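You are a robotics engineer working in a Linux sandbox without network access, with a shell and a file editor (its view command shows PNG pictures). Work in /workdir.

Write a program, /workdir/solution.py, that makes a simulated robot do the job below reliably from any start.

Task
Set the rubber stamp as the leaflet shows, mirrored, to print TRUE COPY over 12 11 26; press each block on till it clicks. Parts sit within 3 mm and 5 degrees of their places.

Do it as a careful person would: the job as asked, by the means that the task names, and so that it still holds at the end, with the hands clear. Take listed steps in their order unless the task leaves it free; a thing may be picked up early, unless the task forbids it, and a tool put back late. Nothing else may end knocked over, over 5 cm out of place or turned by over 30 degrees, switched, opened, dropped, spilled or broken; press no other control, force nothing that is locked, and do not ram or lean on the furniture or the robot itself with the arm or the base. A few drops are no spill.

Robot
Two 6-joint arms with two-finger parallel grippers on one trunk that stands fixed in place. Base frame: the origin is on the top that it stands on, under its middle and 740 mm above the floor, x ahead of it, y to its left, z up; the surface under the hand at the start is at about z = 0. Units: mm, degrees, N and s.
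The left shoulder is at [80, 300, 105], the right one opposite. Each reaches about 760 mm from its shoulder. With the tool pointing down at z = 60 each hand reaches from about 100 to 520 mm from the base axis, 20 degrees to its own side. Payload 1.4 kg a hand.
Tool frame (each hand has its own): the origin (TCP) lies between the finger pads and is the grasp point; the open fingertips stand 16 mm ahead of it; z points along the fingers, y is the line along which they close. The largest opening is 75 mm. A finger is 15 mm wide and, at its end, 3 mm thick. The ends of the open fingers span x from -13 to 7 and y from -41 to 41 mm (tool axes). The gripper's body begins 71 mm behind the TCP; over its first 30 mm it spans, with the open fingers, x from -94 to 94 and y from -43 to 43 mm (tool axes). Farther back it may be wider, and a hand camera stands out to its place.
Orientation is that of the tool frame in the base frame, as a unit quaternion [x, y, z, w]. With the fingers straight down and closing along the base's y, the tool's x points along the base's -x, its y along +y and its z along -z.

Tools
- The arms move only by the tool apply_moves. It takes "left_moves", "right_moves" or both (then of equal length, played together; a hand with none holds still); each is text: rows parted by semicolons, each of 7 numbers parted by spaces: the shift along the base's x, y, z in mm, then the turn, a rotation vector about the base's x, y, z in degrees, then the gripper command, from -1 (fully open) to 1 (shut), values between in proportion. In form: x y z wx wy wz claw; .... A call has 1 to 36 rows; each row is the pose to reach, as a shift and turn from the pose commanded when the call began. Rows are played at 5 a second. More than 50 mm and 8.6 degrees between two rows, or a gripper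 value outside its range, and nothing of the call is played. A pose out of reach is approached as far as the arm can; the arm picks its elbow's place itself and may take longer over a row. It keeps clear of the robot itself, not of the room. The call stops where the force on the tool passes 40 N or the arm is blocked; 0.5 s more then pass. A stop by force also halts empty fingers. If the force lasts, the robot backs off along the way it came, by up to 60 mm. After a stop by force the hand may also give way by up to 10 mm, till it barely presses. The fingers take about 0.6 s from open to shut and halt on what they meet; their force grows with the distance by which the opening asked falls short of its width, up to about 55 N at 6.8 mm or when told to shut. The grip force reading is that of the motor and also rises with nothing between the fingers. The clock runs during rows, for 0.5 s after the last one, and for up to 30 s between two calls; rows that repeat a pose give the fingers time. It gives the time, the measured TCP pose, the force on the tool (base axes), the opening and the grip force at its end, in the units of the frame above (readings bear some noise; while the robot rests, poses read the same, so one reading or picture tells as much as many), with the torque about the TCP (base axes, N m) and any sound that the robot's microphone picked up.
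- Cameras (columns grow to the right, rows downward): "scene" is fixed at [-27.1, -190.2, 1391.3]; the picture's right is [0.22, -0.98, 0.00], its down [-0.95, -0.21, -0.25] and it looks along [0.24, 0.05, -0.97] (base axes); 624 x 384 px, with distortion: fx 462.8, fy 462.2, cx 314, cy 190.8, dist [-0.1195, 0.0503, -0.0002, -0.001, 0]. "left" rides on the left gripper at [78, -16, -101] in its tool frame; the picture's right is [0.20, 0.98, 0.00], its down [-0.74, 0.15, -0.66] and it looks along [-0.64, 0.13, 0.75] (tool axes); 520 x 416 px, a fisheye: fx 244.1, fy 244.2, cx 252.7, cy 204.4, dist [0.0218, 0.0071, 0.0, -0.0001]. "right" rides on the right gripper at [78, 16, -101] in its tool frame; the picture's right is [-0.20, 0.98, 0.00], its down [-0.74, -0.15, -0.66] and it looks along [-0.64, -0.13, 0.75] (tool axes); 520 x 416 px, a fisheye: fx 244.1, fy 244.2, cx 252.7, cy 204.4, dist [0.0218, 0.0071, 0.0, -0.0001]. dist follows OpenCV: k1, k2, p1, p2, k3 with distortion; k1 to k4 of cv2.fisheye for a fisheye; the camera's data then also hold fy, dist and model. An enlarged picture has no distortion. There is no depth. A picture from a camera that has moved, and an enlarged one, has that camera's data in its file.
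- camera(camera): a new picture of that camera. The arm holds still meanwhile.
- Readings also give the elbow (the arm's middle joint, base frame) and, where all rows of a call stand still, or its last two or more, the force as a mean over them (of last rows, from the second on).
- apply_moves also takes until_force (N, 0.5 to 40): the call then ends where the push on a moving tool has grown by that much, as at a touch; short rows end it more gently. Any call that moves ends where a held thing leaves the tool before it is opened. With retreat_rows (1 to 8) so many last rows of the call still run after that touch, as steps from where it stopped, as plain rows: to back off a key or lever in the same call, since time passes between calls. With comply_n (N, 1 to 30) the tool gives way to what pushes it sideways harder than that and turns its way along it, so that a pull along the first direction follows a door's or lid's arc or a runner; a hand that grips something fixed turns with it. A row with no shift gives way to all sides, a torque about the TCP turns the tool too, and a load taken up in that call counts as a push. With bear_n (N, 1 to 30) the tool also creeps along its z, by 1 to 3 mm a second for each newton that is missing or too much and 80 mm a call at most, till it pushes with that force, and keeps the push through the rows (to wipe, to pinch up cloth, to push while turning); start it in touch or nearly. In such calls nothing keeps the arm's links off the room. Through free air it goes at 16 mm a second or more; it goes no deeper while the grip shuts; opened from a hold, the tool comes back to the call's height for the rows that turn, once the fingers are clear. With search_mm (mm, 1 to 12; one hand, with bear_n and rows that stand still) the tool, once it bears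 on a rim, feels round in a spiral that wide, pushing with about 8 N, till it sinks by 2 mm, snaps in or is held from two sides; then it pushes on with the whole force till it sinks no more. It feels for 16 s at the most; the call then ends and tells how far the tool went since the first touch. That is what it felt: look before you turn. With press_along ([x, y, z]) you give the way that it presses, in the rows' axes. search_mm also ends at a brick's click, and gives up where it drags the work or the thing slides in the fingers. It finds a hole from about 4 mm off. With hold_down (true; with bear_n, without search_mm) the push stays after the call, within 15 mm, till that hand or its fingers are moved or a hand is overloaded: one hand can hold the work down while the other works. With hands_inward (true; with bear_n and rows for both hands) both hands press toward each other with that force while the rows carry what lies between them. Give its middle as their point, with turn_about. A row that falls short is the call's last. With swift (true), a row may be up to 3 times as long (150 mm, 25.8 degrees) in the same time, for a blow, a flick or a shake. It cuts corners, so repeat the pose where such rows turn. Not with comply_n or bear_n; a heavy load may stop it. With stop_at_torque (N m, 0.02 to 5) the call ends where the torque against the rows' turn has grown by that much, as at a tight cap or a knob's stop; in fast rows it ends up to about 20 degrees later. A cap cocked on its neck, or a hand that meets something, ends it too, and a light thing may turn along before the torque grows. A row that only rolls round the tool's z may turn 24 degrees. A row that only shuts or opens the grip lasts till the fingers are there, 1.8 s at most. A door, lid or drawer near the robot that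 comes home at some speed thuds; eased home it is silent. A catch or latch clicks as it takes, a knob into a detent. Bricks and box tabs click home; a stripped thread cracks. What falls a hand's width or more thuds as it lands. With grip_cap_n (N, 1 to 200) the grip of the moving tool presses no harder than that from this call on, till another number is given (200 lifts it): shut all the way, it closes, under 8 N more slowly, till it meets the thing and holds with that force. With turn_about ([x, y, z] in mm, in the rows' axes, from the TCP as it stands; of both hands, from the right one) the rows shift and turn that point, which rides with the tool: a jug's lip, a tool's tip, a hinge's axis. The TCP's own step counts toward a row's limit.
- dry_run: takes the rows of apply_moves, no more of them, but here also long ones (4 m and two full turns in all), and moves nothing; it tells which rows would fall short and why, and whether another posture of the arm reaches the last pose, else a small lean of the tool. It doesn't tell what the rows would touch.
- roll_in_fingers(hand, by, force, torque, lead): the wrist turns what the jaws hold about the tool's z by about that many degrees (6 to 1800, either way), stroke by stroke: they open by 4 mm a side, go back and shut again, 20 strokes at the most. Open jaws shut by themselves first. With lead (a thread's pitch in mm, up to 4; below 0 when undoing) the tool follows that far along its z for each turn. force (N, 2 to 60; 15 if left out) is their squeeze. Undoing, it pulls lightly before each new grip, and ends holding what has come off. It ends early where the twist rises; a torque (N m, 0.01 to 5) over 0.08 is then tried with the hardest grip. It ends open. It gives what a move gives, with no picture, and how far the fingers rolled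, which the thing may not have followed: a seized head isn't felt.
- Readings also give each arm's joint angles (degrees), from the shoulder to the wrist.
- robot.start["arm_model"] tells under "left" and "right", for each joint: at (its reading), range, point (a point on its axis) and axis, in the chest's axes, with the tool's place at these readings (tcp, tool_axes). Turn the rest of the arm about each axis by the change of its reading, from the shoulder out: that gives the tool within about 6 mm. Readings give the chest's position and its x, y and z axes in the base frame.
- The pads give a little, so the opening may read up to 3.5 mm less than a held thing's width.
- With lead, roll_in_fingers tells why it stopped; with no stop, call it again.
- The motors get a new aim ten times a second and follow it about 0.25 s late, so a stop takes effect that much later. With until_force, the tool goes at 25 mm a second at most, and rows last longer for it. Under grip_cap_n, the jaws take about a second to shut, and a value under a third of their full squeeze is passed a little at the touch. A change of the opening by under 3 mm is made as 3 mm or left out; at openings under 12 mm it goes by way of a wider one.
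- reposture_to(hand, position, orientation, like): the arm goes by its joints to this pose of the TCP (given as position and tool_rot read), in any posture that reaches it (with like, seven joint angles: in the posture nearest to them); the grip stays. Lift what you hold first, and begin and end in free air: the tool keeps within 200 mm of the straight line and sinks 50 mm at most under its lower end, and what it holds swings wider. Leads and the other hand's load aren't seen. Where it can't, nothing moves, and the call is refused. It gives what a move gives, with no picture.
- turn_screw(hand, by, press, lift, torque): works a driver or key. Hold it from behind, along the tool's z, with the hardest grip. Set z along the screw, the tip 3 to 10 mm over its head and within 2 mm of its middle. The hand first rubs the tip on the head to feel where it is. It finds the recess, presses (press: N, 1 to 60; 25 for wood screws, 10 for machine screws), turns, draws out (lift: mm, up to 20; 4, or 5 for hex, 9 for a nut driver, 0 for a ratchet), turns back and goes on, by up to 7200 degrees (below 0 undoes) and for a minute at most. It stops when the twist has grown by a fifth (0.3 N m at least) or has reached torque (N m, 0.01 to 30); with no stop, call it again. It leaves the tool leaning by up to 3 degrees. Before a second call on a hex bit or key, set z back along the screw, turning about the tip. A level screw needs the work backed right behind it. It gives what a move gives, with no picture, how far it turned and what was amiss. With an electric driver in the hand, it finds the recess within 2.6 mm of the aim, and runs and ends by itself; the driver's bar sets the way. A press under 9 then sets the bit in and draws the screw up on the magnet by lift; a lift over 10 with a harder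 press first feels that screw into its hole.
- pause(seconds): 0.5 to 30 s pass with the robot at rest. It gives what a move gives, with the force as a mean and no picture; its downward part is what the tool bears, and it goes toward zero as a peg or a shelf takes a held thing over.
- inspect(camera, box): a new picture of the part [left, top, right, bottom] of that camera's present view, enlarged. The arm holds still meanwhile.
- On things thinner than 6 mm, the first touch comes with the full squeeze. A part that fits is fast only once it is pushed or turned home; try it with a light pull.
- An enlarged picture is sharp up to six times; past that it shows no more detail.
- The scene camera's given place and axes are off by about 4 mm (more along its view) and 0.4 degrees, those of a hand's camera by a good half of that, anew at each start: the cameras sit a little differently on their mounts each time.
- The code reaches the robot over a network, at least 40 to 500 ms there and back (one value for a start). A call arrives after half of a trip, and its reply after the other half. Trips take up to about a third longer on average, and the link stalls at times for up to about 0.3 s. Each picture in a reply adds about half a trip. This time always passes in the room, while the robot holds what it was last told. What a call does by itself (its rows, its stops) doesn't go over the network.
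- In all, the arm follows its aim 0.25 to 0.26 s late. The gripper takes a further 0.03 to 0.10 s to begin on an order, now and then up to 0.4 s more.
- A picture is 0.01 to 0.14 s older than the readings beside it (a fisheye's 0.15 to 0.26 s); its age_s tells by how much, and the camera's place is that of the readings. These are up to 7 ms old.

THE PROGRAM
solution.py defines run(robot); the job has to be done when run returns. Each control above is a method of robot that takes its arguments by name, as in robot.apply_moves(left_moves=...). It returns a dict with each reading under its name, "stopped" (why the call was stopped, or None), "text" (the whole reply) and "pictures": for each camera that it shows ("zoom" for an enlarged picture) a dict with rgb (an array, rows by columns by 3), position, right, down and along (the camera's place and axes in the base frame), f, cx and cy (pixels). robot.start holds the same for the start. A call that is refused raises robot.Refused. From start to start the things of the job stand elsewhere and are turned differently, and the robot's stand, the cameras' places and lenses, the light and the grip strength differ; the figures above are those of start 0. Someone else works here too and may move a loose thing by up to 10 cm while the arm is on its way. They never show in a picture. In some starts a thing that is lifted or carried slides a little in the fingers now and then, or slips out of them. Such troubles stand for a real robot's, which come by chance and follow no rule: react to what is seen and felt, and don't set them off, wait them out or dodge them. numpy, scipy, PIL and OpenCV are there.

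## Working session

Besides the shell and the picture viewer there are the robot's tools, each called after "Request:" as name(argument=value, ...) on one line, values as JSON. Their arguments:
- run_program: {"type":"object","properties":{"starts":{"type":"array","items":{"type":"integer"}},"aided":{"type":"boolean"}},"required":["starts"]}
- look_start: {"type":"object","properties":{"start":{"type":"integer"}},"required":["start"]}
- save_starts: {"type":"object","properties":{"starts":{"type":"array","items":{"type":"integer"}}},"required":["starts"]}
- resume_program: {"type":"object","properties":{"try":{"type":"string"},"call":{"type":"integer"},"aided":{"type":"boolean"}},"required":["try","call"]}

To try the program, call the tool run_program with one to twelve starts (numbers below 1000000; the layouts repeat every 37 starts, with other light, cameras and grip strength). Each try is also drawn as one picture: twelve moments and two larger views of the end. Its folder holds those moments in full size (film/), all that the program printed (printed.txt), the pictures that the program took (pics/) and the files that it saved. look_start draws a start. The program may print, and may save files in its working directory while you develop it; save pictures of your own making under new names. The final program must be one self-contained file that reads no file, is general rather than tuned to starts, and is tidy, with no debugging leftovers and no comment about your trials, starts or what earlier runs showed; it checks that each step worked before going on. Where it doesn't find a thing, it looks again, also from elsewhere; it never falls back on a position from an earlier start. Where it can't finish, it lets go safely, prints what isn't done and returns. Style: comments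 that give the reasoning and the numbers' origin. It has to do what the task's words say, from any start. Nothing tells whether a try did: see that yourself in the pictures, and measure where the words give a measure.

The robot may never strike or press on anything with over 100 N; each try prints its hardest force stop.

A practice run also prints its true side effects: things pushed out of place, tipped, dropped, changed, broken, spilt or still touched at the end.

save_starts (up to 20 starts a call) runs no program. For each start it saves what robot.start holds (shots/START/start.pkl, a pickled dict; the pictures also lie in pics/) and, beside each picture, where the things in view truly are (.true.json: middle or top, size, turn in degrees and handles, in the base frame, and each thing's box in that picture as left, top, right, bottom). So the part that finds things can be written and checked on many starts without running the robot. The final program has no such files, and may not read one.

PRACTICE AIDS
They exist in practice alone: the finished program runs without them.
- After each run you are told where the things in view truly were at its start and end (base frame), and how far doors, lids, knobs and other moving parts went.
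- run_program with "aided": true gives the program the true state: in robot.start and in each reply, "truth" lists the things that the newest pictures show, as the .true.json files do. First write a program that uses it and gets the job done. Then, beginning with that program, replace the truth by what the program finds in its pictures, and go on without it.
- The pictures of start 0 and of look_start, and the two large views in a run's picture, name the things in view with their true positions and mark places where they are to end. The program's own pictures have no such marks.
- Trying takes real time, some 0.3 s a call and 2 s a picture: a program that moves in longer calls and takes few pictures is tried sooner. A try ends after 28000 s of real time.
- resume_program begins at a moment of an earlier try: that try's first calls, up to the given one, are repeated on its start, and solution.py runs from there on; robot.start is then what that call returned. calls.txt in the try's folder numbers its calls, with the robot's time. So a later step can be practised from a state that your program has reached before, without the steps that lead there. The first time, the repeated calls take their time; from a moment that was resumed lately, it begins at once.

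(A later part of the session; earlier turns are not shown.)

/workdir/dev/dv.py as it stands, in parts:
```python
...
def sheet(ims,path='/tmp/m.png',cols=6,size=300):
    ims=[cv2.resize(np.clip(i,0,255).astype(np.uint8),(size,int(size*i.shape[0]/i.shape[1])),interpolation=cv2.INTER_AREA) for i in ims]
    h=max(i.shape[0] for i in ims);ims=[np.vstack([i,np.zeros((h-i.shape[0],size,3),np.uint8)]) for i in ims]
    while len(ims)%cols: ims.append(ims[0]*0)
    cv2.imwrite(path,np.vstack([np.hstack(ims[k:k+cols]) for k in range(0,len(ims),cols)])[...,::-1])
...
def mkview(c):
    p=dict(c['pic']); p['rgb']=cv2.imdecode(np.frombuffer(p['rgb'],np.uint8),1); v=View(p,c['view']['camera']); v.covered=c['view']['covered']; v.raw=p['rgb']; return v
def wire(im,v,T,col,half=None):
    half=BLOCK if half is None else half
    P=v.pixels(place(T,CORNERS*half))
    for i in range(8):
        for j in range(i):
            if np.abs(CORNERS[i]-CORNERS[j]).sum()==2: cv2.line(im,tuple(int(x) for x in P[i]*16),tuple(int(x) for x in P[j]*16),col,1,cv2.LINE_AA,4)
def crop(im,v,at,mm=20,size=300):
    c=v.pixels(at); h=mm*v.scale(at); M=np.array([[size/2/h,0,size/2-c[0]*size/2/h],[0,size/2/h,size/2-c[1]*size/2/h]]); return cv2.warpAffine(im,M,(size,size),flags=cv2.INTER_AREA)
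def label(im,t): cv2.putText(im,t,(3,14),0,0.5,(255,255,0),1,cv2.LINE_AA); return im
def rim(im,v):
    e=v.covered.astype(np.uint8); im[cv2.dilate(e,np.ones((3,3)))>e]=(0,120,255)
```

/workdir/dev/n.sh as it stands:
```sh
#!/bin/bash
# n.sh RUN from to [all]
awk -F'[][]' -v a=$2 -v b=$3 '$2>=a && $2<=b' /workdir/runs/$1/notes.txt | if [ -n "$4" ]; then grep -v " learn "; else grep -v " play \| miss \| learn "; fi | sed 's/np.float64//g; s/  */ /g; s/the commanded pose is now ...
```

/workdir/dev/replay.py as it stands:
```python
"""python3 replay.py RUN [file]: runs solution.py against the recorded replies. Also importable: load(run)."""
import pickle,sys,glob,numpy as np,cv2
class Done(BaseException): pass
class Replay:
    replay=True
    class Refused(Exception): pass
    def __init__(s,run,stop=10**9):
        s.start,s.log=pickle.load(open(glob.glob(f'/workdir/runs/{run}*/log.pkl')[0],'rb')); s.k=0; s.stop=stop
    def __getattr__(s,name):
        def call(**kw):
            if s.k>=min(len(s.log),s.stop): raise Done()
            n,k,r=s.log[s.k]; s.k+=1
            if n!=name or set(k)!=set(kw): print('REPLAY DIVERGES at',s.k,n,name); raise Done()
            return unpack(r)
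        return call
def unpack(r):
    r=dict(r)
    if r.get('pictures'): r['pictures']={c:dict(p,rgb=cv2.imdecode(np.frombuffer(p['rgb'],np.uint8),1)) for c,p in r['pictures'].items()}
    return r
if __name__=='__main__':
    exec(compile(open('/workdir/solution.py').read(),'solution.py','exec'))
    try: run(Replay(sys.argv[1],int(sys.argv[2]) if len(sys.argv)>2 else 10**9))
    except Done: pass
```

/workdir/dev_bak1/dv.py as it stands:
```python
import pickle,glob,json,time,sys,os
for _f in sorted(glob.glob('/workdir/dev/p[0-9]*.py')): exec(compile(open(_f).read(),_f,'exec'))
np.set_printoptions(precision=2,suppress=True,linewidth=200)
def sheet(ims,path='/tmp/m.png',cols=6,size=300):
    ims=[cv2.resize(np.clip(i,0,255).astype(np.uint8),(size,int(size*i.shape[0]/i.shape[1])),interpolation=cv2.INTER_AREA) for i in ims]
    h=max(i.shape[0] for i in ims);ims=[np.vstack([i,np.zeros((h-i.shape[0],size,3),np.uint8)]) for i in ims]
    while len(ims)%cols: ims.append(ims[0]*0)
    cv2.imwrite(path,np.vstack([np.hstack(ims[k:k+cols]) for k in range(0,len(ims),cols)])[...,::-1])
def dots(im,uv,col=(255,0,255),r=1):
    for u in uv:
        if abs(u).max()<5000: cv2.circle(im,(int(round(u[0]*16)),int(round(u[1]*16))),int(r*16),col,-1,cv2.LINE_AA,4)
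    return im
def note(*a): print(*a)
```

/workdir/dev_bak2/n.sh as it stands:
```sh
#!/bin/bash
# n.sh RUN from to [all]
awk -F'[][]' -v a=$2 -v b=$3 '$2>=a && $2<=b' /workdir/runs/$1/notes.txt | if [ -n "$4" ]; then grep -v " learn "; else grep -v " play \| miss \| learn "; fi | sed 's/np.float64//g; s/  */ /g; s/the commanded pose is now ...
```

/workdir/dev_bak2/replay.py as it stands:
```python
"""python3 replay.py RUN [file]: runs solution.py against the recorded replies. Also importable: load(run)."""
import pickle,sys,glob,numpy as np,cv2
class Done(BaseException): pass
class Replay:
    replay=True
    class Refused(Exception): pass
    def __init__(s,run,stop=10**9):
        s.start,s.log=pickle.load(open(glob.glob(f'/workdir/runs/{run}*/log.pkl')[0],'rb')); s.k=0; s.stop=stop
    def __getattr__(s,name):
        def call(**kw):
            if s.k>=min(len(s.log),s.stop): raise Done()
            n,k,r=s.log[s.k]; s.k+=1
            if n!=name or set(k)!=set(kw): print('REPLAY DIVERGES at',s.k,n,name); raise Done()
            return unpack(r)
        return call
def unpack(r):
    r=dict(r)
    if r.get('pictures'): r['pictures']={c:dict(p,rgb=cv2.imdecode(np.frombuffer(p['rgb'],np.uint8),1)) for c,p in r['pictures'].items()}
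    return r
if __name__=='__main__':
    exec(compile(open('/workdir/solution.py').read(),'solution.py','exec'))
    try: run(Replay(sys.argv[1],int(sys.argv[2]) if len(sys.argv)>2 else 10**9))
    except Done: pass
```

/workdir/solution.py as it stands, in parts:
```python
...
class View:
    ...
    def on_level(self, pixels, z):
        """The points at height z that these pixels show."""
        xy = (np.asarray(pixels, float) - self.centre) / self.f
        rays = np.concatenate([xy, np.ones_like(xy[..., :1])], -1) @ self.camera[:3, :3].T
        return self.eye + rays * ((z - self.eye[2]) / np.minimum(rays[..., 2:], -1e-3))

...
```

```bash
cd /workdir/dev; ./n.sh 020_start5 240 330 | grep -v "settle\|bear\|resting\|glyph" | cut -c1-140 | head -32; ./n.sh 020_start5 800 925 | grep -v "settle\|bear\|resting\|glyph\|look\|mount" | cut -c1-140 | head -40; ./n.sh 020_start5 725 745 | grep -v "settle\|resting\|glyph\|look\|mount" | cut -c1-140
```

```text
[240] look right [381.2 -19.31 8.09] up [0. 0. 1.]
[242] confirm 0.65 58 0.0 [ 0.21 -0.98 1.36 -0.08 0.24 -0.19]
[245] gripped [ 0.26 -0.32 -0.26 -0.09 0.18 0.16] -1.2
[248] mount 0.81 236 [ 0.58 -1.89 -0.39 0. 0.48 -0.28] [0.23 0.11 0.21 0.15 0.14 0.14]
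[248] held 0.31 14 [-1.18 -0.07 -2.11 0.1 0.07 -0.05] [1.73 0.24 0.84 1.05 2.78 1.15]
[248] off [-5.61 1.24 35.41 -0.24 -0.37 0.15] tip [-0.32 -0.01 1.59] reach 4.4
[253] peck [0. 0.] [-0.33 1.07 15.67] [-0.79 0.69 4.49] [-3.3 -1.7 3.2]
[258] peck [ 0.5 -0.5] [-0.22 -0.75 14.5 ] [-0.74 -0.36 5.88] [-2.6 0.6 3.8]
[263] peck [1.5 0. ] [-0.36 -0.82 8.54] [-1.35 -0.1 5.75] [-3.9 -1.5 2.1]
[268] peck [1.5 0. ] [-0.3 -0.99 8.92] [-0.69 -0.9 5.97] [-4. -2.1 2.1]
[273] peck [1.5 0. ] [-0.41 -0.91 7.57] [-1.06 -0.56 5.83] [-4.5 -2.1 2.1]
[278] peck [1.5 0. ] [-0.84 -0.62 8.69] [-0.82 -0.84 5.54] [-1.3 0. 3. ]
[283] peck [1.5 0. ] [-0.51 -0.56 13.12] [-0.92 -0.56 6.03] [-3.6 -2.1 1.2]
[288] peck [1.5 0. ] [-0.41 -0.62 7.71] [-0.7 -0.61 5.84] [-3. -1.2 1.6]
[293] peck [1.5 0. ] [-0.75 -1.04 8.29] [-0.88 -0.94 5.74] [-4.7 -2.1 2. ]
[298] peck [1.5 0. ] [ 5.06 1.53 22.97] [ 7.63 2.25 18.2 ] [-0.8 -0.7 5.3]
[301] mount 0.77 223 [ 0.82 -1.13 -0.64 0.15 0.44 -0.17] [0.24 0.11 0.23 0.15 0.14 0.14]
[301] held 0.45 12 [ 0.63 -0.18 0.77 -0. -0.58 0.05] [1.57 0.23 0.76 1.02 2.12 1.16]
[301] off [-5.05 1.99 40.41 0.11 -0.69 -0.02] tip [-0.3 -0.02 1.58] reach 4.4
[306] peck [0. 0.] [-1.12 -0.34 10.29] [-1.65 0.52 5.3 ] [-1.5 -1.2 1.7]
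[311] peck [1. 0.] [-1.06 -0.2 6.78] [-1.66 0.18 5.49] [-3.1 -1.3 2.4]
[316] peck [1. 0.] [-0.7 -0.72 8.1 ] [-1.45 -0.19 5.75] [-4.4 -3.6 0.9]
[321] peck [1. 0.] [-0.9 -0.29 7.48] [-1.31 0.25 5.84] [-5.7 -1.8 1. ]
[326] peck [1. 0.] [-0.97 -0.38 8.13] [-2.27 0.96 5.62] [-5.7 -2.1 1.3]
[803] gripped [ 1.83 0.97 0.8 -0.01 0.25 -0. ] -0.7
[807] held 0.74 32 [ 0.39 0.01 -0.07 -0.08 2.24 -0.1 ] [0.48 0.32 1.1 1.14 1.56 0.71]
[809] down [-1.16 -0.7 1.18] up [ 0.34 -0. 0.94]
[815] new block [240.08 93.38 8. ]
[815] block gone [259.6 85.49 8. ] None
[817] put 0.18 right lean 43 room 3.2 to [225. 0. 10.28] up [0.28 0. 0.96]
[820] confirm 0.79 80 0.0 [ 0.48 -4.11 -3.98 1.37 -0.87 0.23]
[823] gripped [ 0.55 0.16 0.24 -0.04 0.1 0.2 ] -0.7
[826] held 0.76 31 [ 1.03 -0.12 2.51 0.11 1.52 -0.08] [0.21 0.28 0.87 1.15 0.65 0.71]
[828] down [-0.13 -1.56 2.85] up [0.25 0. 0.97]
[834] confirm 0.73 61 0.0 [-1.66 0.48 2.12 -0.49 0.97 -3.19]
[838] gripped [-0.83 -4.19 -1.47 1.25 0.37 -1.08] -1.4
[842] held 0.53 17 [-2.04 0.57 0.54 -0.01 3.85 -0.09] [1.51 0.21 0.66 1.02 2.23 1.16]
[842] off [-4.24 -1.95 33.91 -0.32 0.03 0.08] tip [-0.33 0. 3.07] reach 4.4
[847] peck [0. 0.] [-1.6 -0.02 22.49] [-2.16 0.54 20.95] [-3.2 0.5 5.4]
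[850] held 0.51 21 [-0.53 0.15 -0.4 0.3 0.72 -0.16] [1.52 0.22 0.77 0.94 1.92 1.14]
[850] off [-4.82 -0.26 30.6 -0.36 0.46 -0.12] tip [-0.31 -0. 3.06] reach 4.4
[855] peck [0. 0.] [ 0.49 -0.19 22.31] [ 0.95 -0.44 19.91] [-2.5 0.9 8.5]
[856] TROUBLE a block did not go on its stud
[860] held 0.82 33 [ 2.75 0.81 -0.75 0.65 -3.12 -0.4 ] [1.08 0.21 0.62 0.8 1.5 1.08]
[862] down [-1.93 -1.26 0.66] up [ 0.04 -0.02 1. ]
[868] confirm 0.66 57 0.0 [-2.49 -0.26 0.18 -0.63 0.71 -2.93]
[871] gripped [ 0.89 0.25 0.27 0.44 0.17 -0.12] -1.2
[875] held 0.63 25 [-2.5 0.34 -0.55 0.03 3.61 -0.08] [1.43 0.21 0.65 0.93 2.12 1.15]
[875] off [-6.02 -0.85 34.52 -0.12 3.49 -0.02] tip [ 1.84 -0.33 1.48] reach 6.3
[880] peck [0. 0.] [-0.78 -0.85 22.13] [-0.77 -0.56 20.01] [-6.3 -1.6 4.7]
[883] held 0.46 16 [-1.57 0.3 -0.09 -0.2 2.17 -0. ] [1.45 0.24 0.59 1.04 2.35 1.17]
[883] off [-2.69 -4.22 29.01 -0.32 0.66 -0.82] tip [ 1.86 -0.34 1.48] reach 6.4
[888] peck [0. 0.] [ 0.36 1.28 20.69] [ 0.66 1.09 18.87] [-4.1 -2.1 4.4]
[889] TROUBLE a block did not go on its stud
[893] held 0.61 23 [-0.49 0.7 0.83 0.01 1.55 -0.22] [1.42 0.25 0.58 0.76 2.35 1.14]
[895] down [-0.7 -0.63 0.92] up [-0.1 -0.01 1. ]
[901] confirm 0.73 65 0.0 [-2.39 0.51 -0.37 -0.3 0.31 -3.15]
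[903] gripped [ 1.76 2.12 2.55 -0.04 0.03 0.66] -1.4
[907] held 0.56 18 [-2.87 0.11 -2.32 -0.27 2.06 0.04] [1.39 0.23 0.52 1. 2.5 1.17]
[907] off [-4.72 -0.14 35.8 0.01 0.28 0.17] tip [ 0.54 0. -1.48] reach 4.8
[912] peck [0. 0.] [-1.56 0.82 22.96] [-1.88 0.97 21.1 ] [-7.3 -2.9 4.6]
[915] held 0.41 17 [-1.38 0.22 -4.43 0.02 -0.75 -0.09] [1.88 0.25 0.66 0.89 2.97 1.15]
[915] off [-5.23 -0.5 29.29 -0.32 0.75 -0.06] tip [ 0.57 -0. -1.49] reach 4.8
[920] peck [0. 0.] [-4.09 -0.88 20.56] [-4.91 -0.41 18.8 ] [-4.8 0.5 5.1]
[729] peck [1.5 0. ] [-0.37 -0.65 7.37] [-1.01 -0.08 5.5 ] [-4.2 -1.4 1.5]
[733] held 0.34 16 [-1.86 0.54 -4.61 0.22 -0.9 -0.17] [1.67 0.24 0.84 0.96 2.58 1.13]
[733] off [-2.14 -3.98 31.27 -0.5 0.35 -0.26] tip [1.05 0.56 0.77] reach 5.7
[736] peck [0. 0.] [ 0.1 -0.2 13.34] [ 0.02 -1.64 1.75] [-1. -1.1 0.2]
[737] bear 12 [ 1.5 0.5 12.7] [-2.25 -0.07 -3.54]
[738] bear 17 [-0.7 -0.8 16. ] [-3.45 -0.45 -5.75]
[739] HEARD snap
[739] bear 21 [-1.8 -0.2 18.2] [-4.64 -1.14 -9.51]
[743] SET 1 R right 180 38 pecks 1 force 21 0.65 54 [-0.15 0.04 0.47 0.43 -1.18 0.65]
```

```bash
cd /workdir/dev; cat > dbg.py <<'E'
"""dbg.py RUN..: replays run's own solution.py; saves the block fits (confirm, measure_load, set_block) to /tmp/cap_RUN.pkl"""
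import pickle,glob,sys,numpy as np,cv2
sys.path.insert(0,'/workdir/dev')
from replay import Replay,Done
def capture(run,stop=10**9):
    g={'__name__':'x'}; exec(compile(open(glob.glob(f'/workdir/runs/{run}/solution.py')[0]).read(),'sol','exec'),g)
    g['note']=lambda *a:None; out=[]; R=Replay(run+'/../'+run,stop)
    fb=g['fit_block']; rb=g['resting_block']; fm=g['fit_mount']
    def base(view,f):
        L=f.f_locals; arm=L['arm']; room=L['self'].room
        return dict(k=R.k,kind=f.f_code.co_name,view=dict(camera=view.camera,covered=view.covered,in_eye=view.in_eye),pic=R.log[R.k-1][2]['pictures']['zoom'],
                    tool=arm.T,width=arm.width,side=arm.side,mount=room.mount,filled=set(room.filled),index=L.get('index'))
    def fit_block(view,T,sigma,span=0.0,boxes=(),**kw):
        fit=fb(view,T,sigma,span,boxes,**kw); f=sys._getframe(1)
        if 'arm' in f.f_locals: out.append(dict(base(view,f),T0=T,T=fit.T,sigma=sigma,span=span,boxes=list(boxes),support=fit.support,length=fit.length))
        return fit
    def fit_mount(view,T,filled,sigma,span=0.0,boxes=()):
        fit=fm(view,T,filled,sigma,span,boxes)
        out.append(dict(base(view,sys._getframe(1)),T0=T,T=fit.T,sigma=sigma,span=span,boxes=list(boxes),support=fit.support,length=fit.length)); return fit
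    def resting(view,pixels,*a):
        f=rb(view,pixels,*a); out.append(dict(base(view,sys._getframe(1)),pixels=pixels,T=f and f.T)); return f
    g['fit_block']=fit_block; g['resting_block']=resting; g['fit_mount']=fit_mount
    try: g['_run'](R)
    except Done: pass
    print(run,'replayed',R.k,'of',len(R.log))
    for c in out: c['view']['covered']=np.packbits(c['view']['covered'],axis=1)
    return out
if __name__=='__main__':
    for run in sys.argv[1:]: pickle.dump(capture(run),open(f'/tmp/cap_{run}.pkl','wb'))
E
sed -i "s/v.covered=c\['view'\]\['covered'\];/v.covered=np.unpackbits(c['view']['covered'],axis=1)[:,:p['rgb'].shape[1]]>0;/" dv.py
cat > show.py <<'E'
# show.py RUN k k k : crops with expected (blue) and fitted (yellow) block
import sys
exec(open('/workdir/dev/dv.py').read())
C=pickle.load(open(f'/tmp/cap_{sys.argv[1]}.pkl','rb')); ims=[]
for c in C:
    if str(c['k']) in sys.argv[2:] and c['kind']!='see_mount':
        v=mkview(c); im=(255*(v.raw/255)**0.7).astype(np.uint8); rim(im,v)
        if 'T0' in c: wire(im,v,c['T0'],(0,255,255))
        if c['T'] is not None: wire(im,v,c['T'],(255,255,0))
        at=c['T0'][:3,3] if 'T0' in c else v.on_level(np.argwhere(c['pixels']).mean(0)[::-1],8)
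        ims.append(label(crop(im,v,at,24,380),f"{c['k']} {c['kind']} {c.get('support',0):.2f}"))
sheet(ims,cols=min(4,len(ims)),size=380)
E
sed -i "s#glob.glob(f'/workdir/runs/{run}\*/log.pkl')\[0\]#f'/workdir/runs/{run}/log.pkl'#" replay.py
export OMP_NUM_THREADS=1 OPENBLAS_NUM_THREADS=1; (python3 dbg.py 020_start5 & python3 dbg.py 020_start9; wait); python3 show.py 020_start5 242 248 834 842 868 875 907 915
```

```text
REPLAY DIVERGES at 1505 apply_moves reposture_to
020_start5 replayed 1505 of 1505
020_start9 replayed 1547 of 1547
```

View /tmp/m.png

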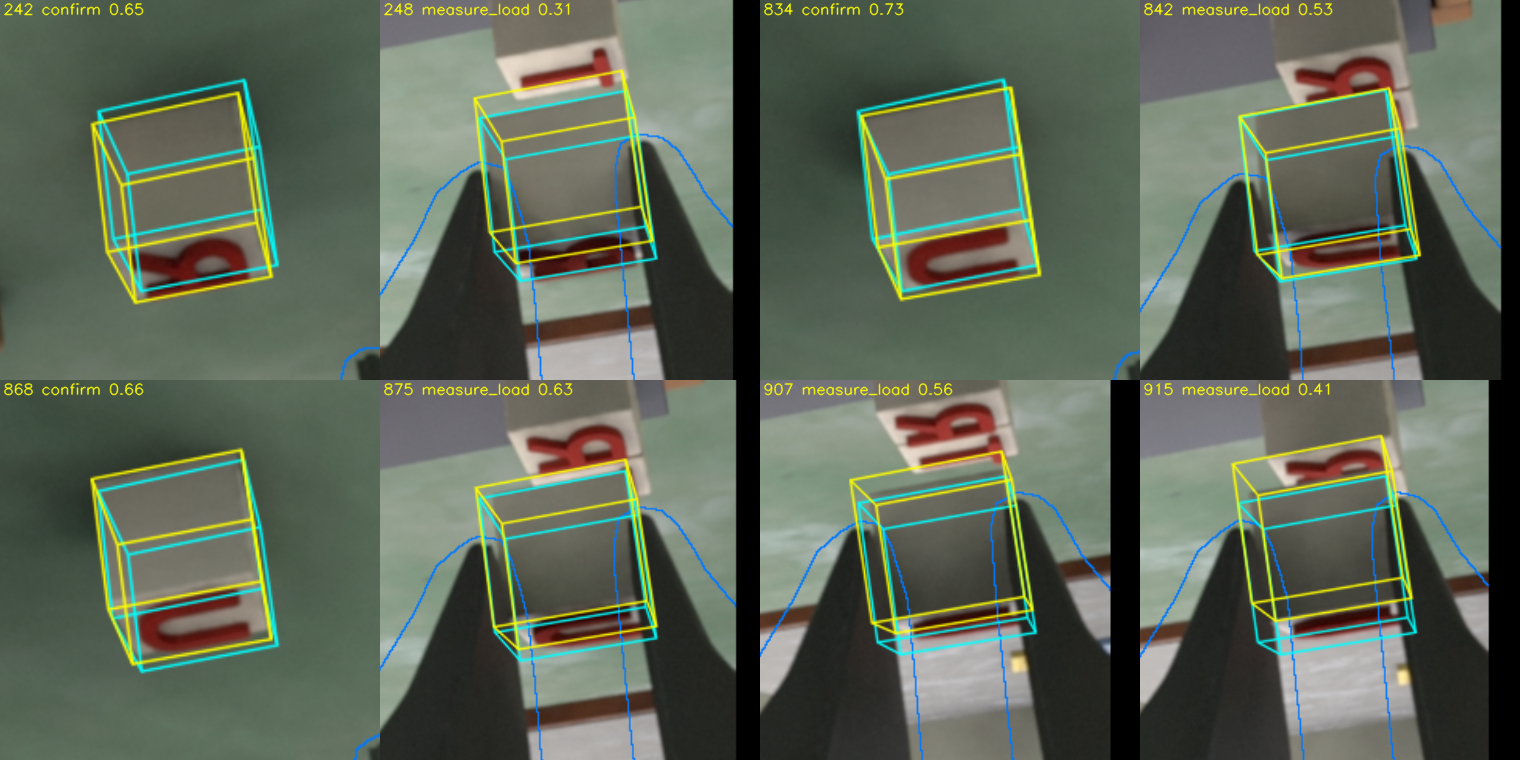

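```bash
cd /workdir/dev; ls -la; wc -l p*.py; cat build.sh; cat p5_arm.py
```

```text
total 220
drwxr-xr-x  2 agent agent  4096 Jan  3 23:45 .
drwxr-xr-x 10 agent agent  4096 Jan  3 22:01 ..
-rw-r--r--  1 agent agent  4146 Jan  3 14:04 base0.py
-rwxr-xr-x  1 agent agent   378 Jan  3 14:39 build.sh
-rw-r--r--  1 agent agent  2313 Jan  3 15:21 cal.py
-rw-r--r--  1 agent agent  1951 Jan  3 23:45 dbg.py
-rw-r--r--  1 agent agent  1787 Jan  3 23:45 dv.py
-rw-r--r--  1 agent agent   279 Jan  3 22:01 ed.py
-rw-r--r--  1 agent agent   292 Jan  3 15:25 exp.py
-rw-r--r--  1 agent agent  1289 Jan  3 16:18 exp_dry.py
-rw-r--r--  1 agent agent  1670 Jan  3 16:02 exp_fr.py
-rw-r--r--  1 agent agent   512 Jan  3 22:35 exp_k.py
-rw-r--r--  1 agent agent   864 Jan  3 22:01 exp_peck.py
-rw-r--r--  1 agent agent   716 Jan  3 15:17 fr.py
-rw-r--r--  1 agent agent   782 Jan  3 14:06 grid.py
-rw-r--r--  1 agent agent   311 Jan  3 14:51 kall.sh
-rw-r--r--  1 agent agent  2966 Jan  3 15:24 kin.py
-rwxr-xr-x  1 agent agent   292 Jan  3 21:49 n.sh
-rw-r--r--  1 agent agent  1138 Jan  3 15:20 obs.py
-rw-r--r--  1 agent agent  6640 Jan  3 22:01 p1_geom.py
-rw-r--r--  1 agent agent 14100 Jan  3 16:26 p2_vision.py
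-rw-r--r--  1 agent agent 15022 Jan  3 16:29 p3_find.py
-rw-r--r--  1 agent agent  6173 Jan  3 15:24 p4_room.py
-rw-r--r--  1 agent agent 22118 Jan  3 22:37 p5_arm.py
-rw-r--r--  1 agent agent 11302 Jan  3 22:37 p6_plan.py
-rw-r--r--  1 agent agent 26051 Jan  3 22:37 p7_job.py
-rw-r--r--  1 agent agent   485 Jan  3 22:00 pics.py
-rw-r--r--  1 agent agent  2046 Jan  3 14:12 pnp.py
-rw-r--r--  1 agent agent  1056 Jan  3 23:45 replay.py
-rw-r--r--  1 agent agent   688 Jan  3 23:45 show.py
-rwxr-xr-x  1 agent agent   481 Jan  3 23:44 sum.sh
-rw-r--r--  1 agent agent  1407 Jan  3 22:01 wrap.py
   177 p1_geom.py
   282 p2_vision.py
   265 p3_find.py
   123 p4_room.py
   431 p5_arm.py
   210 p6_plan.py
   492 p7_job.py
    10 pics.py
    32 pnp.py
  2022 total
#!/bin/bash
# build.sh dev [extra.py] | build.sh final
cd /workdir/dev
if [ "$1" = final ]; then
  for f in p[0-9]*.py; do cat $f; echo; echo; done | grep -v '#dev$' | sed -e :a -e '/^\n*$/{$d;N;ba' -e '}' > ../solution.py
else
  (for f in p[0-9]*.py $2; do cat $f; echo; echo; done; cat wrap.py) > ../solution.py
fi
python3 -m py_compile ../solution.py && wc -l ../solution.py
# ------------------------------------------------------------------------------------------------
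# Calibration
# ------------------------------------------------------------------------------------------------

class Trouble(Exception):
    """A step did not work out; the message says which."""


class Calibration:
    """A Kalman filter for what separates the readings from the truth.

    For each arm: six joint offsets, the sag of joints 2 to 5 for 300 mm of lever, the shift and turn
    of the camera on its mount, and the shift and tilt of the arm's foot. Last come the mount's x, y
    and yaw, which tie the arms together.
    """
    # Usual values and spreads, from fitting this model to pictures of things in known places.
    USUAL = [0] * 6 + [0.4, 0.3, 0.9, 0.3] + [0] * 9 + [0, -0.85]
    SPREAD = [0.6, 0.7, 0.7, 2.5, 2.5, 2.5] + [0.5] * 4 + [2.2, 2.2, 3.5, 0.3, 0.3, 0.3] + [1, 1, 1.5, 0.4, 0.4]
    FIRST = {'right': 0, 'left': len(USUAL)}

    def __init__(self):
        self.x = np.array(2 * self.USUAL + [0, 0, 0.0])
        self.P = np.diag(np.square(2 * self.SPREAD + [40, 40, 10.0]))

    def guess_mount(self, T):
        self.x[-3:] = T[0, 3], T[1, 3], yaw_of(T)
        self.P[-3:] = self.P[:, -3:] = 0
        self.P[-3:, -3:] = np.diag(np.square([40, 40, 10.0]))

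    def loosen_mount(self):
        """The mount has a millimetre of play in its cradle."""
        self.P[-3:, -3:] += np.diag(np.square([0.4, 0.4, 0.2]))

    def mount(self):
        return flat(*self.x[-3:], PLATE_Z)

    def camera_error(self, side):
        return nudge(self.x[self.FIRST[side]:][10:16])

    def joint_error(self, side, q):
        """True less read joint angles."""
        x = self.x[self.FIRST[side]:]
        return x[:6] + np.r_[0, x[6:10], 0] * levers(q)

    def foot(self, side, home):
        """The error of the arm's foot. The readings are zeroed so that the hand's place is true at home."""
        x = self.x[self.FIRST[side]:]
        tilt = rot([x[19], x[20], 0])
        read, true = forward(side, [home, home + self.joint_error(side, home)])[:, :3, 3]
        return pose(tilt, read - tilt @ true + x[16:19])

    def learn(self, side, miss, covariance):
        """Changes the estimate so that miss() comes near zero. An unlikely measurement is left out."""
        first = self.FIRST[side]
        self.P[first:first + 6, first:first + 6] += np.eye(6) * 0.03 ** 2   # lets it follow the posture
        before = self.x.copy()
        for _ in range(3):
            r = miss()
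            J = np.zeros((len(r), len(self.x)))
            for k in [*range(first, first + len(self.USUAL)), -3, -2, -1]:
                self.x[k] += 0.01
                J[:, k] = (miss() - r) / 0.01
                self.x[k] -= 0.01
            weight = np.linalg.inv(J @ self.P @ J.T + covariance)
            surprise = r + J @ (before - self.x)
            self.x = before - self.P @ J.T @ weight @ surprise
        note('   learn', side, surprise, round(surprise @ weight @ surprise, 1)) #dev
        if surprise @ weight @ surprise > 25 + 2 * len(r):
            self.x = before
            return False
        self.P = self.P - self.P @ J.T @ weight @ J @ self.P
        self.P = (self.P + self.P.T) / 2
        return True


# ------------------------------------------------------------------------------------------------
# One arm with its camera. Joint angles are as the robot reads them; poses are true ones unless named read.
# ------------------------------------------------------------------------------------------------

WIDE_OPEN = 75.0
OPEN = 35.0         # leaves 8 mm on each side of a block, and keeps the fingers off the other row
REST = np.array([0, -30, 95, 80, 90, 0.0])      # drawn back over its own foot, the hand 270 mm up
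GRIP_FORCE = 35.0
HOVER = 32.0        # height over a grip from which it is looked at; a held block clears the others there
# Degrees by which friction holds a joint behind its command, and how that grows with 300 mm of lever.
DRAG = np.array([0.28, 0.33, 0.5, 0.42, 0.45, 0.42])
DRAG_BY_LOAD = np.array([0, 0.45, 0, 0, 0, 0])
# The joints act as springs of 80 and 10 N m to the radian (force readings against lag); here in N mm a degree.
STIFFNESS = 1000 * np.radians([80, 80, 80, 10, 10, 10])
SHOULDER, WRIST = np.array([0, 1, 0, 0, 0, 0]), np.array([0, 0, 0, 1, 1, 0])


def hand(tip, heading, lean):
    """Tool poses with the fingers' ends at tip and the camera on the side of heading.

    A positive lean lowers the camera, a negative one the far end of the fingers' rail.
    """
    R = spin(2, heading) @ spin(1, lean) @ np.diag([1.0, -1.0, -1.0])
    return pose(R, tip - R @ TIP)


class Arm:
    def __init__(self, robot, side, calibration, room):
        self.robot, self.side, self.calibration, self.room = robot, side, calibration, room
        self.other = None
        self.opening = OPEN             # as ordered
        self.load = None                # the block in the fingers
        self.held = None                # its pose in the camera's frame
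        self.origin = None              # the tool's pose where it was taken
        self.clicks = 0
        self.in_step = True             # self.aim is known to be what the robot counts its rows from
        self.lens = robot.start['pictures'][side]
        self.take(robot.start)
        self.home = self.aim = self.q
        self.drag = DRAG.copy()
        self.given_eye = inv(self.read) @ camera_pose(self.lens)

    def take(self, reply):
        side = self.side
        self.read = pose(Rotation.from_quat(reply[side + '_tool_rot']).as_matrix(), reply[side + '_position'])
        # The angles come rounded to 0.1 degrees, worth 0.7 mm at the hand; its position refines them.
        q = np.delete(reply[side + '_joint angles'], 2)
        J = jacobian(side, q)
        self.q = q + J.T @ np.linalg.solve(J @ J.T + 4 * np.eye(3), (self.read - forward(side, q))[:3, 3])
        self.width = reply[side + '_width']
        self.force = np.array(reply[side + '_wrist_force'])

    @property
    def T(self):
        return self.forward(self.q)

    @property
    def eye(self):
        return self.given_eye @ self.calibration.camera_error(self.side)

    @property
    def grip(self):
        """The tool's pose in the frame of the held block."""
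        return inv(self.eye @ self.held)

    @property
    def carried(self):
        """The held block's pose."""
        return self.T @ self.eye @ self.held

    @property
    def root(self):
        return ARM_ROOT * [1, SIDES[self.side], 1]

    def error(self, q):
        return self.calibration.joint_error(self.side, q)

    def forward(self, q):
        return self.calibration.foot(self.side, self.home) @ forward(self.side, q + self.error(q))

    def inverse(self, T):
        true = inverse(self.side, inv(self.calibration.foot(self.side, self.home)) @ T)
        return true - self.error(true - self.error(true))

    def joint_room(self, q):
        return np.minimum(joint_room(q), joint_room(q + self.error(q)))

    def balls(self, q, width=OPEN):
        """Centres and radii: first the limbs, then the hand."""
        T, joints = chain(self.side, q + self.error(q))
        shares = np.maximum(1 - np.abs(LIMBS[:, :1] - np.arange(5)), 0)
        own = hand_balls(self.side, width)
        centres = np.concatenate([shares @ joints, place(T, own[:, :3])], -2)
        return place(self.calibration.foot(self.side, self.home), centres), np.r_[LIMBS[:, 1], own[:, 3]]

    def clearance(self, q, without=None, loaded=False):
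        """The least distance of arm, hand and load from everything else, for rows of joint angles.

        The other arm counts as at rest, for that is where it goes before this one moves.
        """
        centres, radii = self.balls(q)
        if loaded:
            centres = np.concatenate([centres, place(self.forward(q), TIP + 2 * UP)[:, None]], 1)
            radii = np.r_[radii, 12.0]
        # The first two balls sit on the arm's own foot; from the tenth on they can fold against it.
        # The robot's own guard wants up to 35 mm more to the other arm than these balls do, and 8 to itself.
        d = np.minimum(self.room.distance(centres[:, 2:], without, 75),
                       ball_distance(centres[:, 2:], *self.other.balls(REST)) - 35)
        own = (norm(centres[:, 9:, None] - centres[:, None, :4]) - radii[:4]).min(-1) - 8
        return np.minimum((d - radii[2:]).min(1), (own - radii[9:]).min(1))

    # Moving

    @property
    def lead(self):
        """By how much each joint's command is ahead of its reading."""
        return self.aim - self.q

    def play(self, aims, **options):
        """One call that commands these rows of joint angles."""
        # The last row is given twice, so that the arm is at rest before any picture is exposed.
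        aims = np.clip([*aims, aims[-1]], JOINT_MIN, JOINT_MAX)
        before, claw = forward(self.side, self.aim), 1 - 2 * self.opening / WIDE_OPEN
        rows = [[*(T - before)[:3, 3], *rotvec(T[:3, :3] @ before[:3, :3].T), claw] for T in forward(self.side, aims)]
        text = '; '.join(' '.join(f'{value:.3f}' for value in row) for row in rows)
        try:
            reply = self.robot.apply_moves(**{self.side + '_moves': text}, **options)
        except self.robot.Refused as refusal:
            self.in_step = False
            raise Trouble(f'a move of the {self.side} arm was refused: {refusal}')
        self.aim = aims[-1]
        self.clicks += any(sound in str(reply.get('heard')) for sound in ('snap', 'click'))
        for arm in (self, self.other):
            arm.take(reply)
            # After a stop both arms go on from about where they are, and so does one that could not follow.
            if reply['stopped'] or arm.side + ' hand out of reach' in reply['text']:
                arm.aim, arm.in_step = arm.q, False
        note('   play', self.side, len(rows), options, 'lead', self.lead, 'F', self.force, 'w', self.width, reply['stopped'] or '') #dev
        if 'out of reach' in reply['text']: note('   SHORT', [v for k, v in reply.items() if 'out of reach' in k]) #dev
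        if reply['stopped']:
            raise Trouble(f'the {self.side} arm {reply["stopped"]}')

    def ease(self, *aims):
        """Takes the command through these joint angles in small steps."""
        self.play([row for a, b in zip([self.aim, *aims], aims)
                   for row in np.linspace(a, b, int(np.abs(b - a).sum() / 4) + 2)[1:]])

    def fall_in_step(self):
        """Rows count from the robot's last command. If that is in doubt, this sets it anew (in free air)."""
        if self.in_step or self.among_things():
            return
        aim, T = self.q, forward(self.side, self.q)
        try:
            self.take(self.robot.reposture_to(
                hand=self.side, position=T[:3, 3].tolist(), like=np.insert(aim, 2, 0).tolist(),
                orientation=Rotation.from_matrix(T[:3, :3]).as_quat().tolist()))
        except self.robot.Refused:
            note('   in step refused') #dev
            return      # it is tried again on the next way
        self.aim, self.in_step = aim, True
        note('   in step', self.lead) #dev

    def among_things(self):
        return self.room.distance(place(self.T, TIP[None]))[0] < 18

    def friction(self, q):
        return self.drag + DRAG_BY_LOAD * np.abs(levers(q))

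    def go_through(self, rows):
        """Plays rows of joint angles. Each joint's command runs ahead by what its friction will keep back."""
        lead, before, run, aims = self.lead, self.q, np.zeros(6), []
        for q in rows:
            move = q - before
            needed = np.sign(move) * self.friction(q)
            # Too small a lead is made up at once. A larger one has shown itself needed, and only fades.
            short = (needed - lead) * move > 0
            lead = lead + (needed - lead) * np.where(short, ramp(np.abs(move), 0.02, 0.12), ramp(np.abs(move), 0, 5))
            run = np.where(run * move > 0, run, 0) + move
            aims.append(q + lead)
            before = q
        self.play(aims)
        note('     miss', self.q - rows[-1], (self.T - self.forward(rows[-1]))[:3, 3]) #dev
        if apart(self.T, self.forward(rows[-1]))[0] > 25:
            self.in_step = False
            raise Trouble(f'the {self.side} arm fell short of its aim')
        if self.in_step and np.abs(self.q - rows[-1]).max() < 1.5:
            self.drag += 0.15 * np.where(np.abs(run) > 4, self.lead * np.sign(run) - self.friction(self.q), 0)

    def follow(self, path, steps):
        """Plays a finely spaced path of joint angles, with rows so many mm apart at each of its points."""
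        poses = forward(self.side, path)
        shifts = norm(np.diff(poses[:, :3, 3], axis=0))
        turns = norm(rotvec(poses[1:, :3, :3] @ np.swapaxes(poses[:-1, :3, :3], 1, 2)))
        # A row may have 50 mm and 8.6 degrees; what is left over here is room for the leads.
        effort = np.maximum.reduce([shifts / steps[1:], turns / 5.5, np.abs(np.diff(path, axis=0)).max(1) / 7])
        done = np.r_[0, np.cumsum(effort + 1e-9)]
        marks = np.linspace(0, done[-1], int(done[-1]) + 2)[1:]
        rows = np.stack([np.interp(marks, done, joint) for joint in path.T], 1)
        for part in np.array_split(rows, len(rows) // 30 + 1):
            self.go_through(part)

    def slide(self, *goals, step=12.0):
        """Straight lines through the given poses."""
        poses, start = [self.T], self.T
        for goal in goals:
            turn = rotvec(goal[:3, :3] @ start[:3, :3].T)
            shares = np.linspace(0, 1, int(norm(goal[:3, 3] - start[:3, 3]) / 4 + norm(turn)) + 2)[1:, None]
            poses += list(pose(rot(shares * turn) @ start[:3, :3], start[:3, 3] + shares * (goal - start)[:3, 3]))
            start = goal
        path = self.inverse(np.array(poses))
        if self.joint_room(path[-1]) < -1 or np.isnan(path).any():
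            raise Trouble(f'a pose is out of the {self.side} arm\'s reach')
        self.follow(path, np.full(len(path), step))

    def settle(self, point, aim, within, joints=1):
        """Friction leaves the hand 1 to 4 mm off. This brings a point of it nearer to an aim (x, y and maybe z).

        joints: ones for those that may turn.
        """
        for attempt in range(4):
            miss = aim - place(self.T, point)[:len(aim)]
            note('     settle', attempt, round(norm(miss), 1), miss) #dev
            if not within < norm(miss) < 8 or attempt == 3:     # more than 8 mm is not friction's doing
                return norm(miss)
            move = np.linalg.pinv(jacobian(self.side, self.q, point)[:len(aim)] * joints) @ miss
            # A joint under its whole lead creeps on when others move, so the first try slackens them all.
            lead = np.maximum(self.lead * np.sign(move) * (attempt > 0), 0.6 * self.friction(self.q))
            self.ease(self.q + move + np.where(np.abs(move) > 0.04, np.sign(move) * lead, self.lead / 3))

    def dip(self, depth):
        """Lowers or raises the hand by the shoulder alone, while friction holds the other joints still.

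        The shoulder is as high as the mount, so there this moves the fingers straight down or up.
        """
        turn = -depth / jacobian(self.side, self.q, TIP)[2, 1]
        self.ease(*(self.q + SHOULDER * (share * turn + np.sign(turn) * self.friction(self.q)) for share in (0.5, 1)))

    def bear(self, point, force):
        """Presses straight down at a point of the tool: each joint is led by just the torque that this takes."""
        self.ease(self.q - np.degrees(force * jacobian(self.side, self.q, point)[2]) / STIFFNESS)

    def lifted(self, q, up, out=0, spare=4):
        """Joint angles with the hand higher up and farther out, and so many degrees to spare in each joint."""
        T = self.forward(q)
        angles = self.inverse(shifted(T, up * UP + out * unit((T[:3, 3] - self.root) * [1, 1, 0])))
        # Where the wrist cannot keep the hand's lean, the shoulder swings the whole arm up.
        return angles if self.joint_room(angles) > spare else q + [0, (out - up) / 6, -out / 4, 0, 0, 0]

    def rise(self, height=HOVER):
        self.follow(np.linspace(self.q, self.lifted(self.q, height, spare=0), 12), np.full(12, 12.0))

    def escapes(self, q):
        """Ways out from among the things, as lists of joint angles: up, up and outward, or drawn back."""
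        ways = [[self.lifted(q, up)] for up in (0, 30, 70, 120, 180)]
        ways += [[self.lifted(q, 20), self.lifted(q, up, out)] for up, out in ((50, 60), (110, 130), (100, -70))]
        return ways + [[self.lifted(q, up), np.r_[q[0], shoulder, REST[2:5], q[5]]]
                       for up, shoulder in ((40, -30), (120, -10))]

    def route(self, start, goal, loaded):
        """A clear way between joint angles, as short as may be, and how long its rows may be; or None."""
        ways = [np.array([start, *a, *b[::-1], goal]) for a in self.escapes(start) for b in self.escapes(goal)]
        best, widest = None, -99
        for corners in sorted(ways, key=lambda way: norm(np.diff(way, axis=0) * [5, 5, 4, 2, 2, 1]).sum()):
            if self.joint_room(corners).min() < min(3, self.joint_room(corners[[0, -1]]).min() - 0.1):
                continue
            path = np.concatenate([np.linspace(a, b, int(np.abs(b - a).max() / 2) + 2)
                                   for a, b in zip(corners, corners[1:])])
            room = self.clearance(path, loaded=loaded)
            gone = np.r_[0, np.cumsum(norm(np.diff(forward(self.side, path)[:, :3, 3], axis=0)))]
            # 12 mm cover the lag of a moving arm; near its ends the way may be as tight as they are.
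            need = np.minimum(12, np.minimum(room[0] + 0.1 * gone, room[-1] + 0.1 * (gone[-1] - gone)) - 2)
            spare = (room - need).min()
            if spare > widest and room.min() > min(room[0], room[-1], 4) - 2:
                steps = np.clip(np.minimum(10 + room, 12 + 0.6 * np.minimum(gone, gone[-1] - gone)), 12, 34)
                best, widest = (path, steps), spare
            if widest >= 0:
                break
        return best

    def travel(self, goal):
        if np.abs(self.other.q - REST).max() > 12 and np.abs(goal - REST).max() > 12:
            self.other.travel(REST)
        way = self.route(self.q, goal, self.load is not None)
        if way is None:
            raise Trouble(f'there is no clear way for the {self.side} arm')
        self.fall_in_step()
        self.follow(*way)
        self.fall_in_step()

    def fingers(self, opening):
        self.opening = opening
        self.play([self.aim] * 2, grip_cap_n=GRIP_FORCE)

    # Seeing

    def picture(self, box):
        reply = self.robot.inspect(camera=self.side, box=[int(round(edge)) for edge in box])
        picture = reply['pictures']['zoom']
        view = View(picture, np.eye(4))
        view.in_eye = inv(self.read @ self.given_eye) @ camera_pose(picture)
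        view.camera = self.T @ self.eye @ view.in_eye
        self.cover(view, 1 + 2 * math.sqrt(np.diag(self.calibration.P)[Calibration.FIRST[self.side] + 10]))
        return view

    def cover(self, view, grow):
        """Marks the robot in a view of this arm's camera."""
        centres, radii = self.other.balls(self.other.q)
        view.covered = (draw_hand(view, self.side, self.T, self.width, grow)
                        | draw_balls(view, centres[:len(LIMBS)], radii[:len(LIMBS)], 10)
                        | draw_hand(view, self.other.side, self.other.T, self.other.width, 15))

    def zoom(self, points):
        """An enlarged picture that takes in these points."""
        pixels = lens_pixels(self.lens, place(inv(self.T @ self.eye), points))
        size = np.array(self.lens['rgb'].shape[1::-1])
        half = np.clip(np.ptp(pixels, axis=0).max() / 2 + 4, 44, 160)       # 44: enlarged six times
        middle = np.clip((pixels.min(0) + pixels.max(0)) / 2, half, size - half)
        return self.picture([*(middle - half), *(middle + half)])

    def learn(self, view, fit, miss, rows):
        """Lets a fit correct the calibration and the view; gives the fit's corrected pose."""
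        seen = view.in_eye @ inv(view.camera) @ fit.T
        # The model of the joints leaves about 0.8 mm and 0.3 degrees unexplained.
        covariance = fit.covariance + np.diag(np.square([0.8, 0.8, 0.8, 0.3, 0.3, 0.3]))
        agreed = self.calibration.learn(self.side, lambda: miss(self.T @ self.eye @ seen), covariance[np.ix_(rows, rows)])
        view.camera = self.T @ self.eye @ view.in_eye
        self.room.mount = self.calibration.mount()
        return self.T @ self.eye @ seen, agreed

    def learn_mount(self, view, fit):
        return self.learn(view, fit, lambda T: twist(inv(self.calibration.mount()) @ T), range(6))

    def learn_table(self, view, fit):
        """A block that lies on the table tells the camera's height and lean."""
        up = np.abs(fit.T[2, :3]).argmax()
        i, j = (up + 1) % 3, (up + 2) % 3
        sense = np.sign(fit.T[2, up])

        def miss(T):
            return sense * np.array([T[2, 3] - BLOCK[up], math.degrees(T[2, j]), -math.degrees(T[2, i])])
        return self.learn(view, fit, miss, [up, 3 + i, 3 + j])[0]

    def learn_fingertips(self):
        """The open fingers' ends tell where the camera sits on the hand. Gives how many were found."""
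        tips = np.array([(3.9, sense * (self.width / 2 + 1.2), 16.4) for sense in (1, -1)])
        view = self.zoom(place(self.T, (tips[:, None] + 12 * CORNERS).reshape(-1, 3)))
        found = 0
        for tip in tips:
            pixel = find_fingertip(view, place(self.T, tip), place(self.T, tip * [1, 1.04, 0]))
            if pixel is not None:
                def miss():
                    view.camera = self.eye @ view.in_eye
                    return (view.pixels(tip) - pixel) / view.scale(tip)
                found += self.calibration.learn(self.side, miss, np.eye(2) * 0.4 ** 2)
                view.camera = self.T @ self.eye @ view.in_eye
        return found
```

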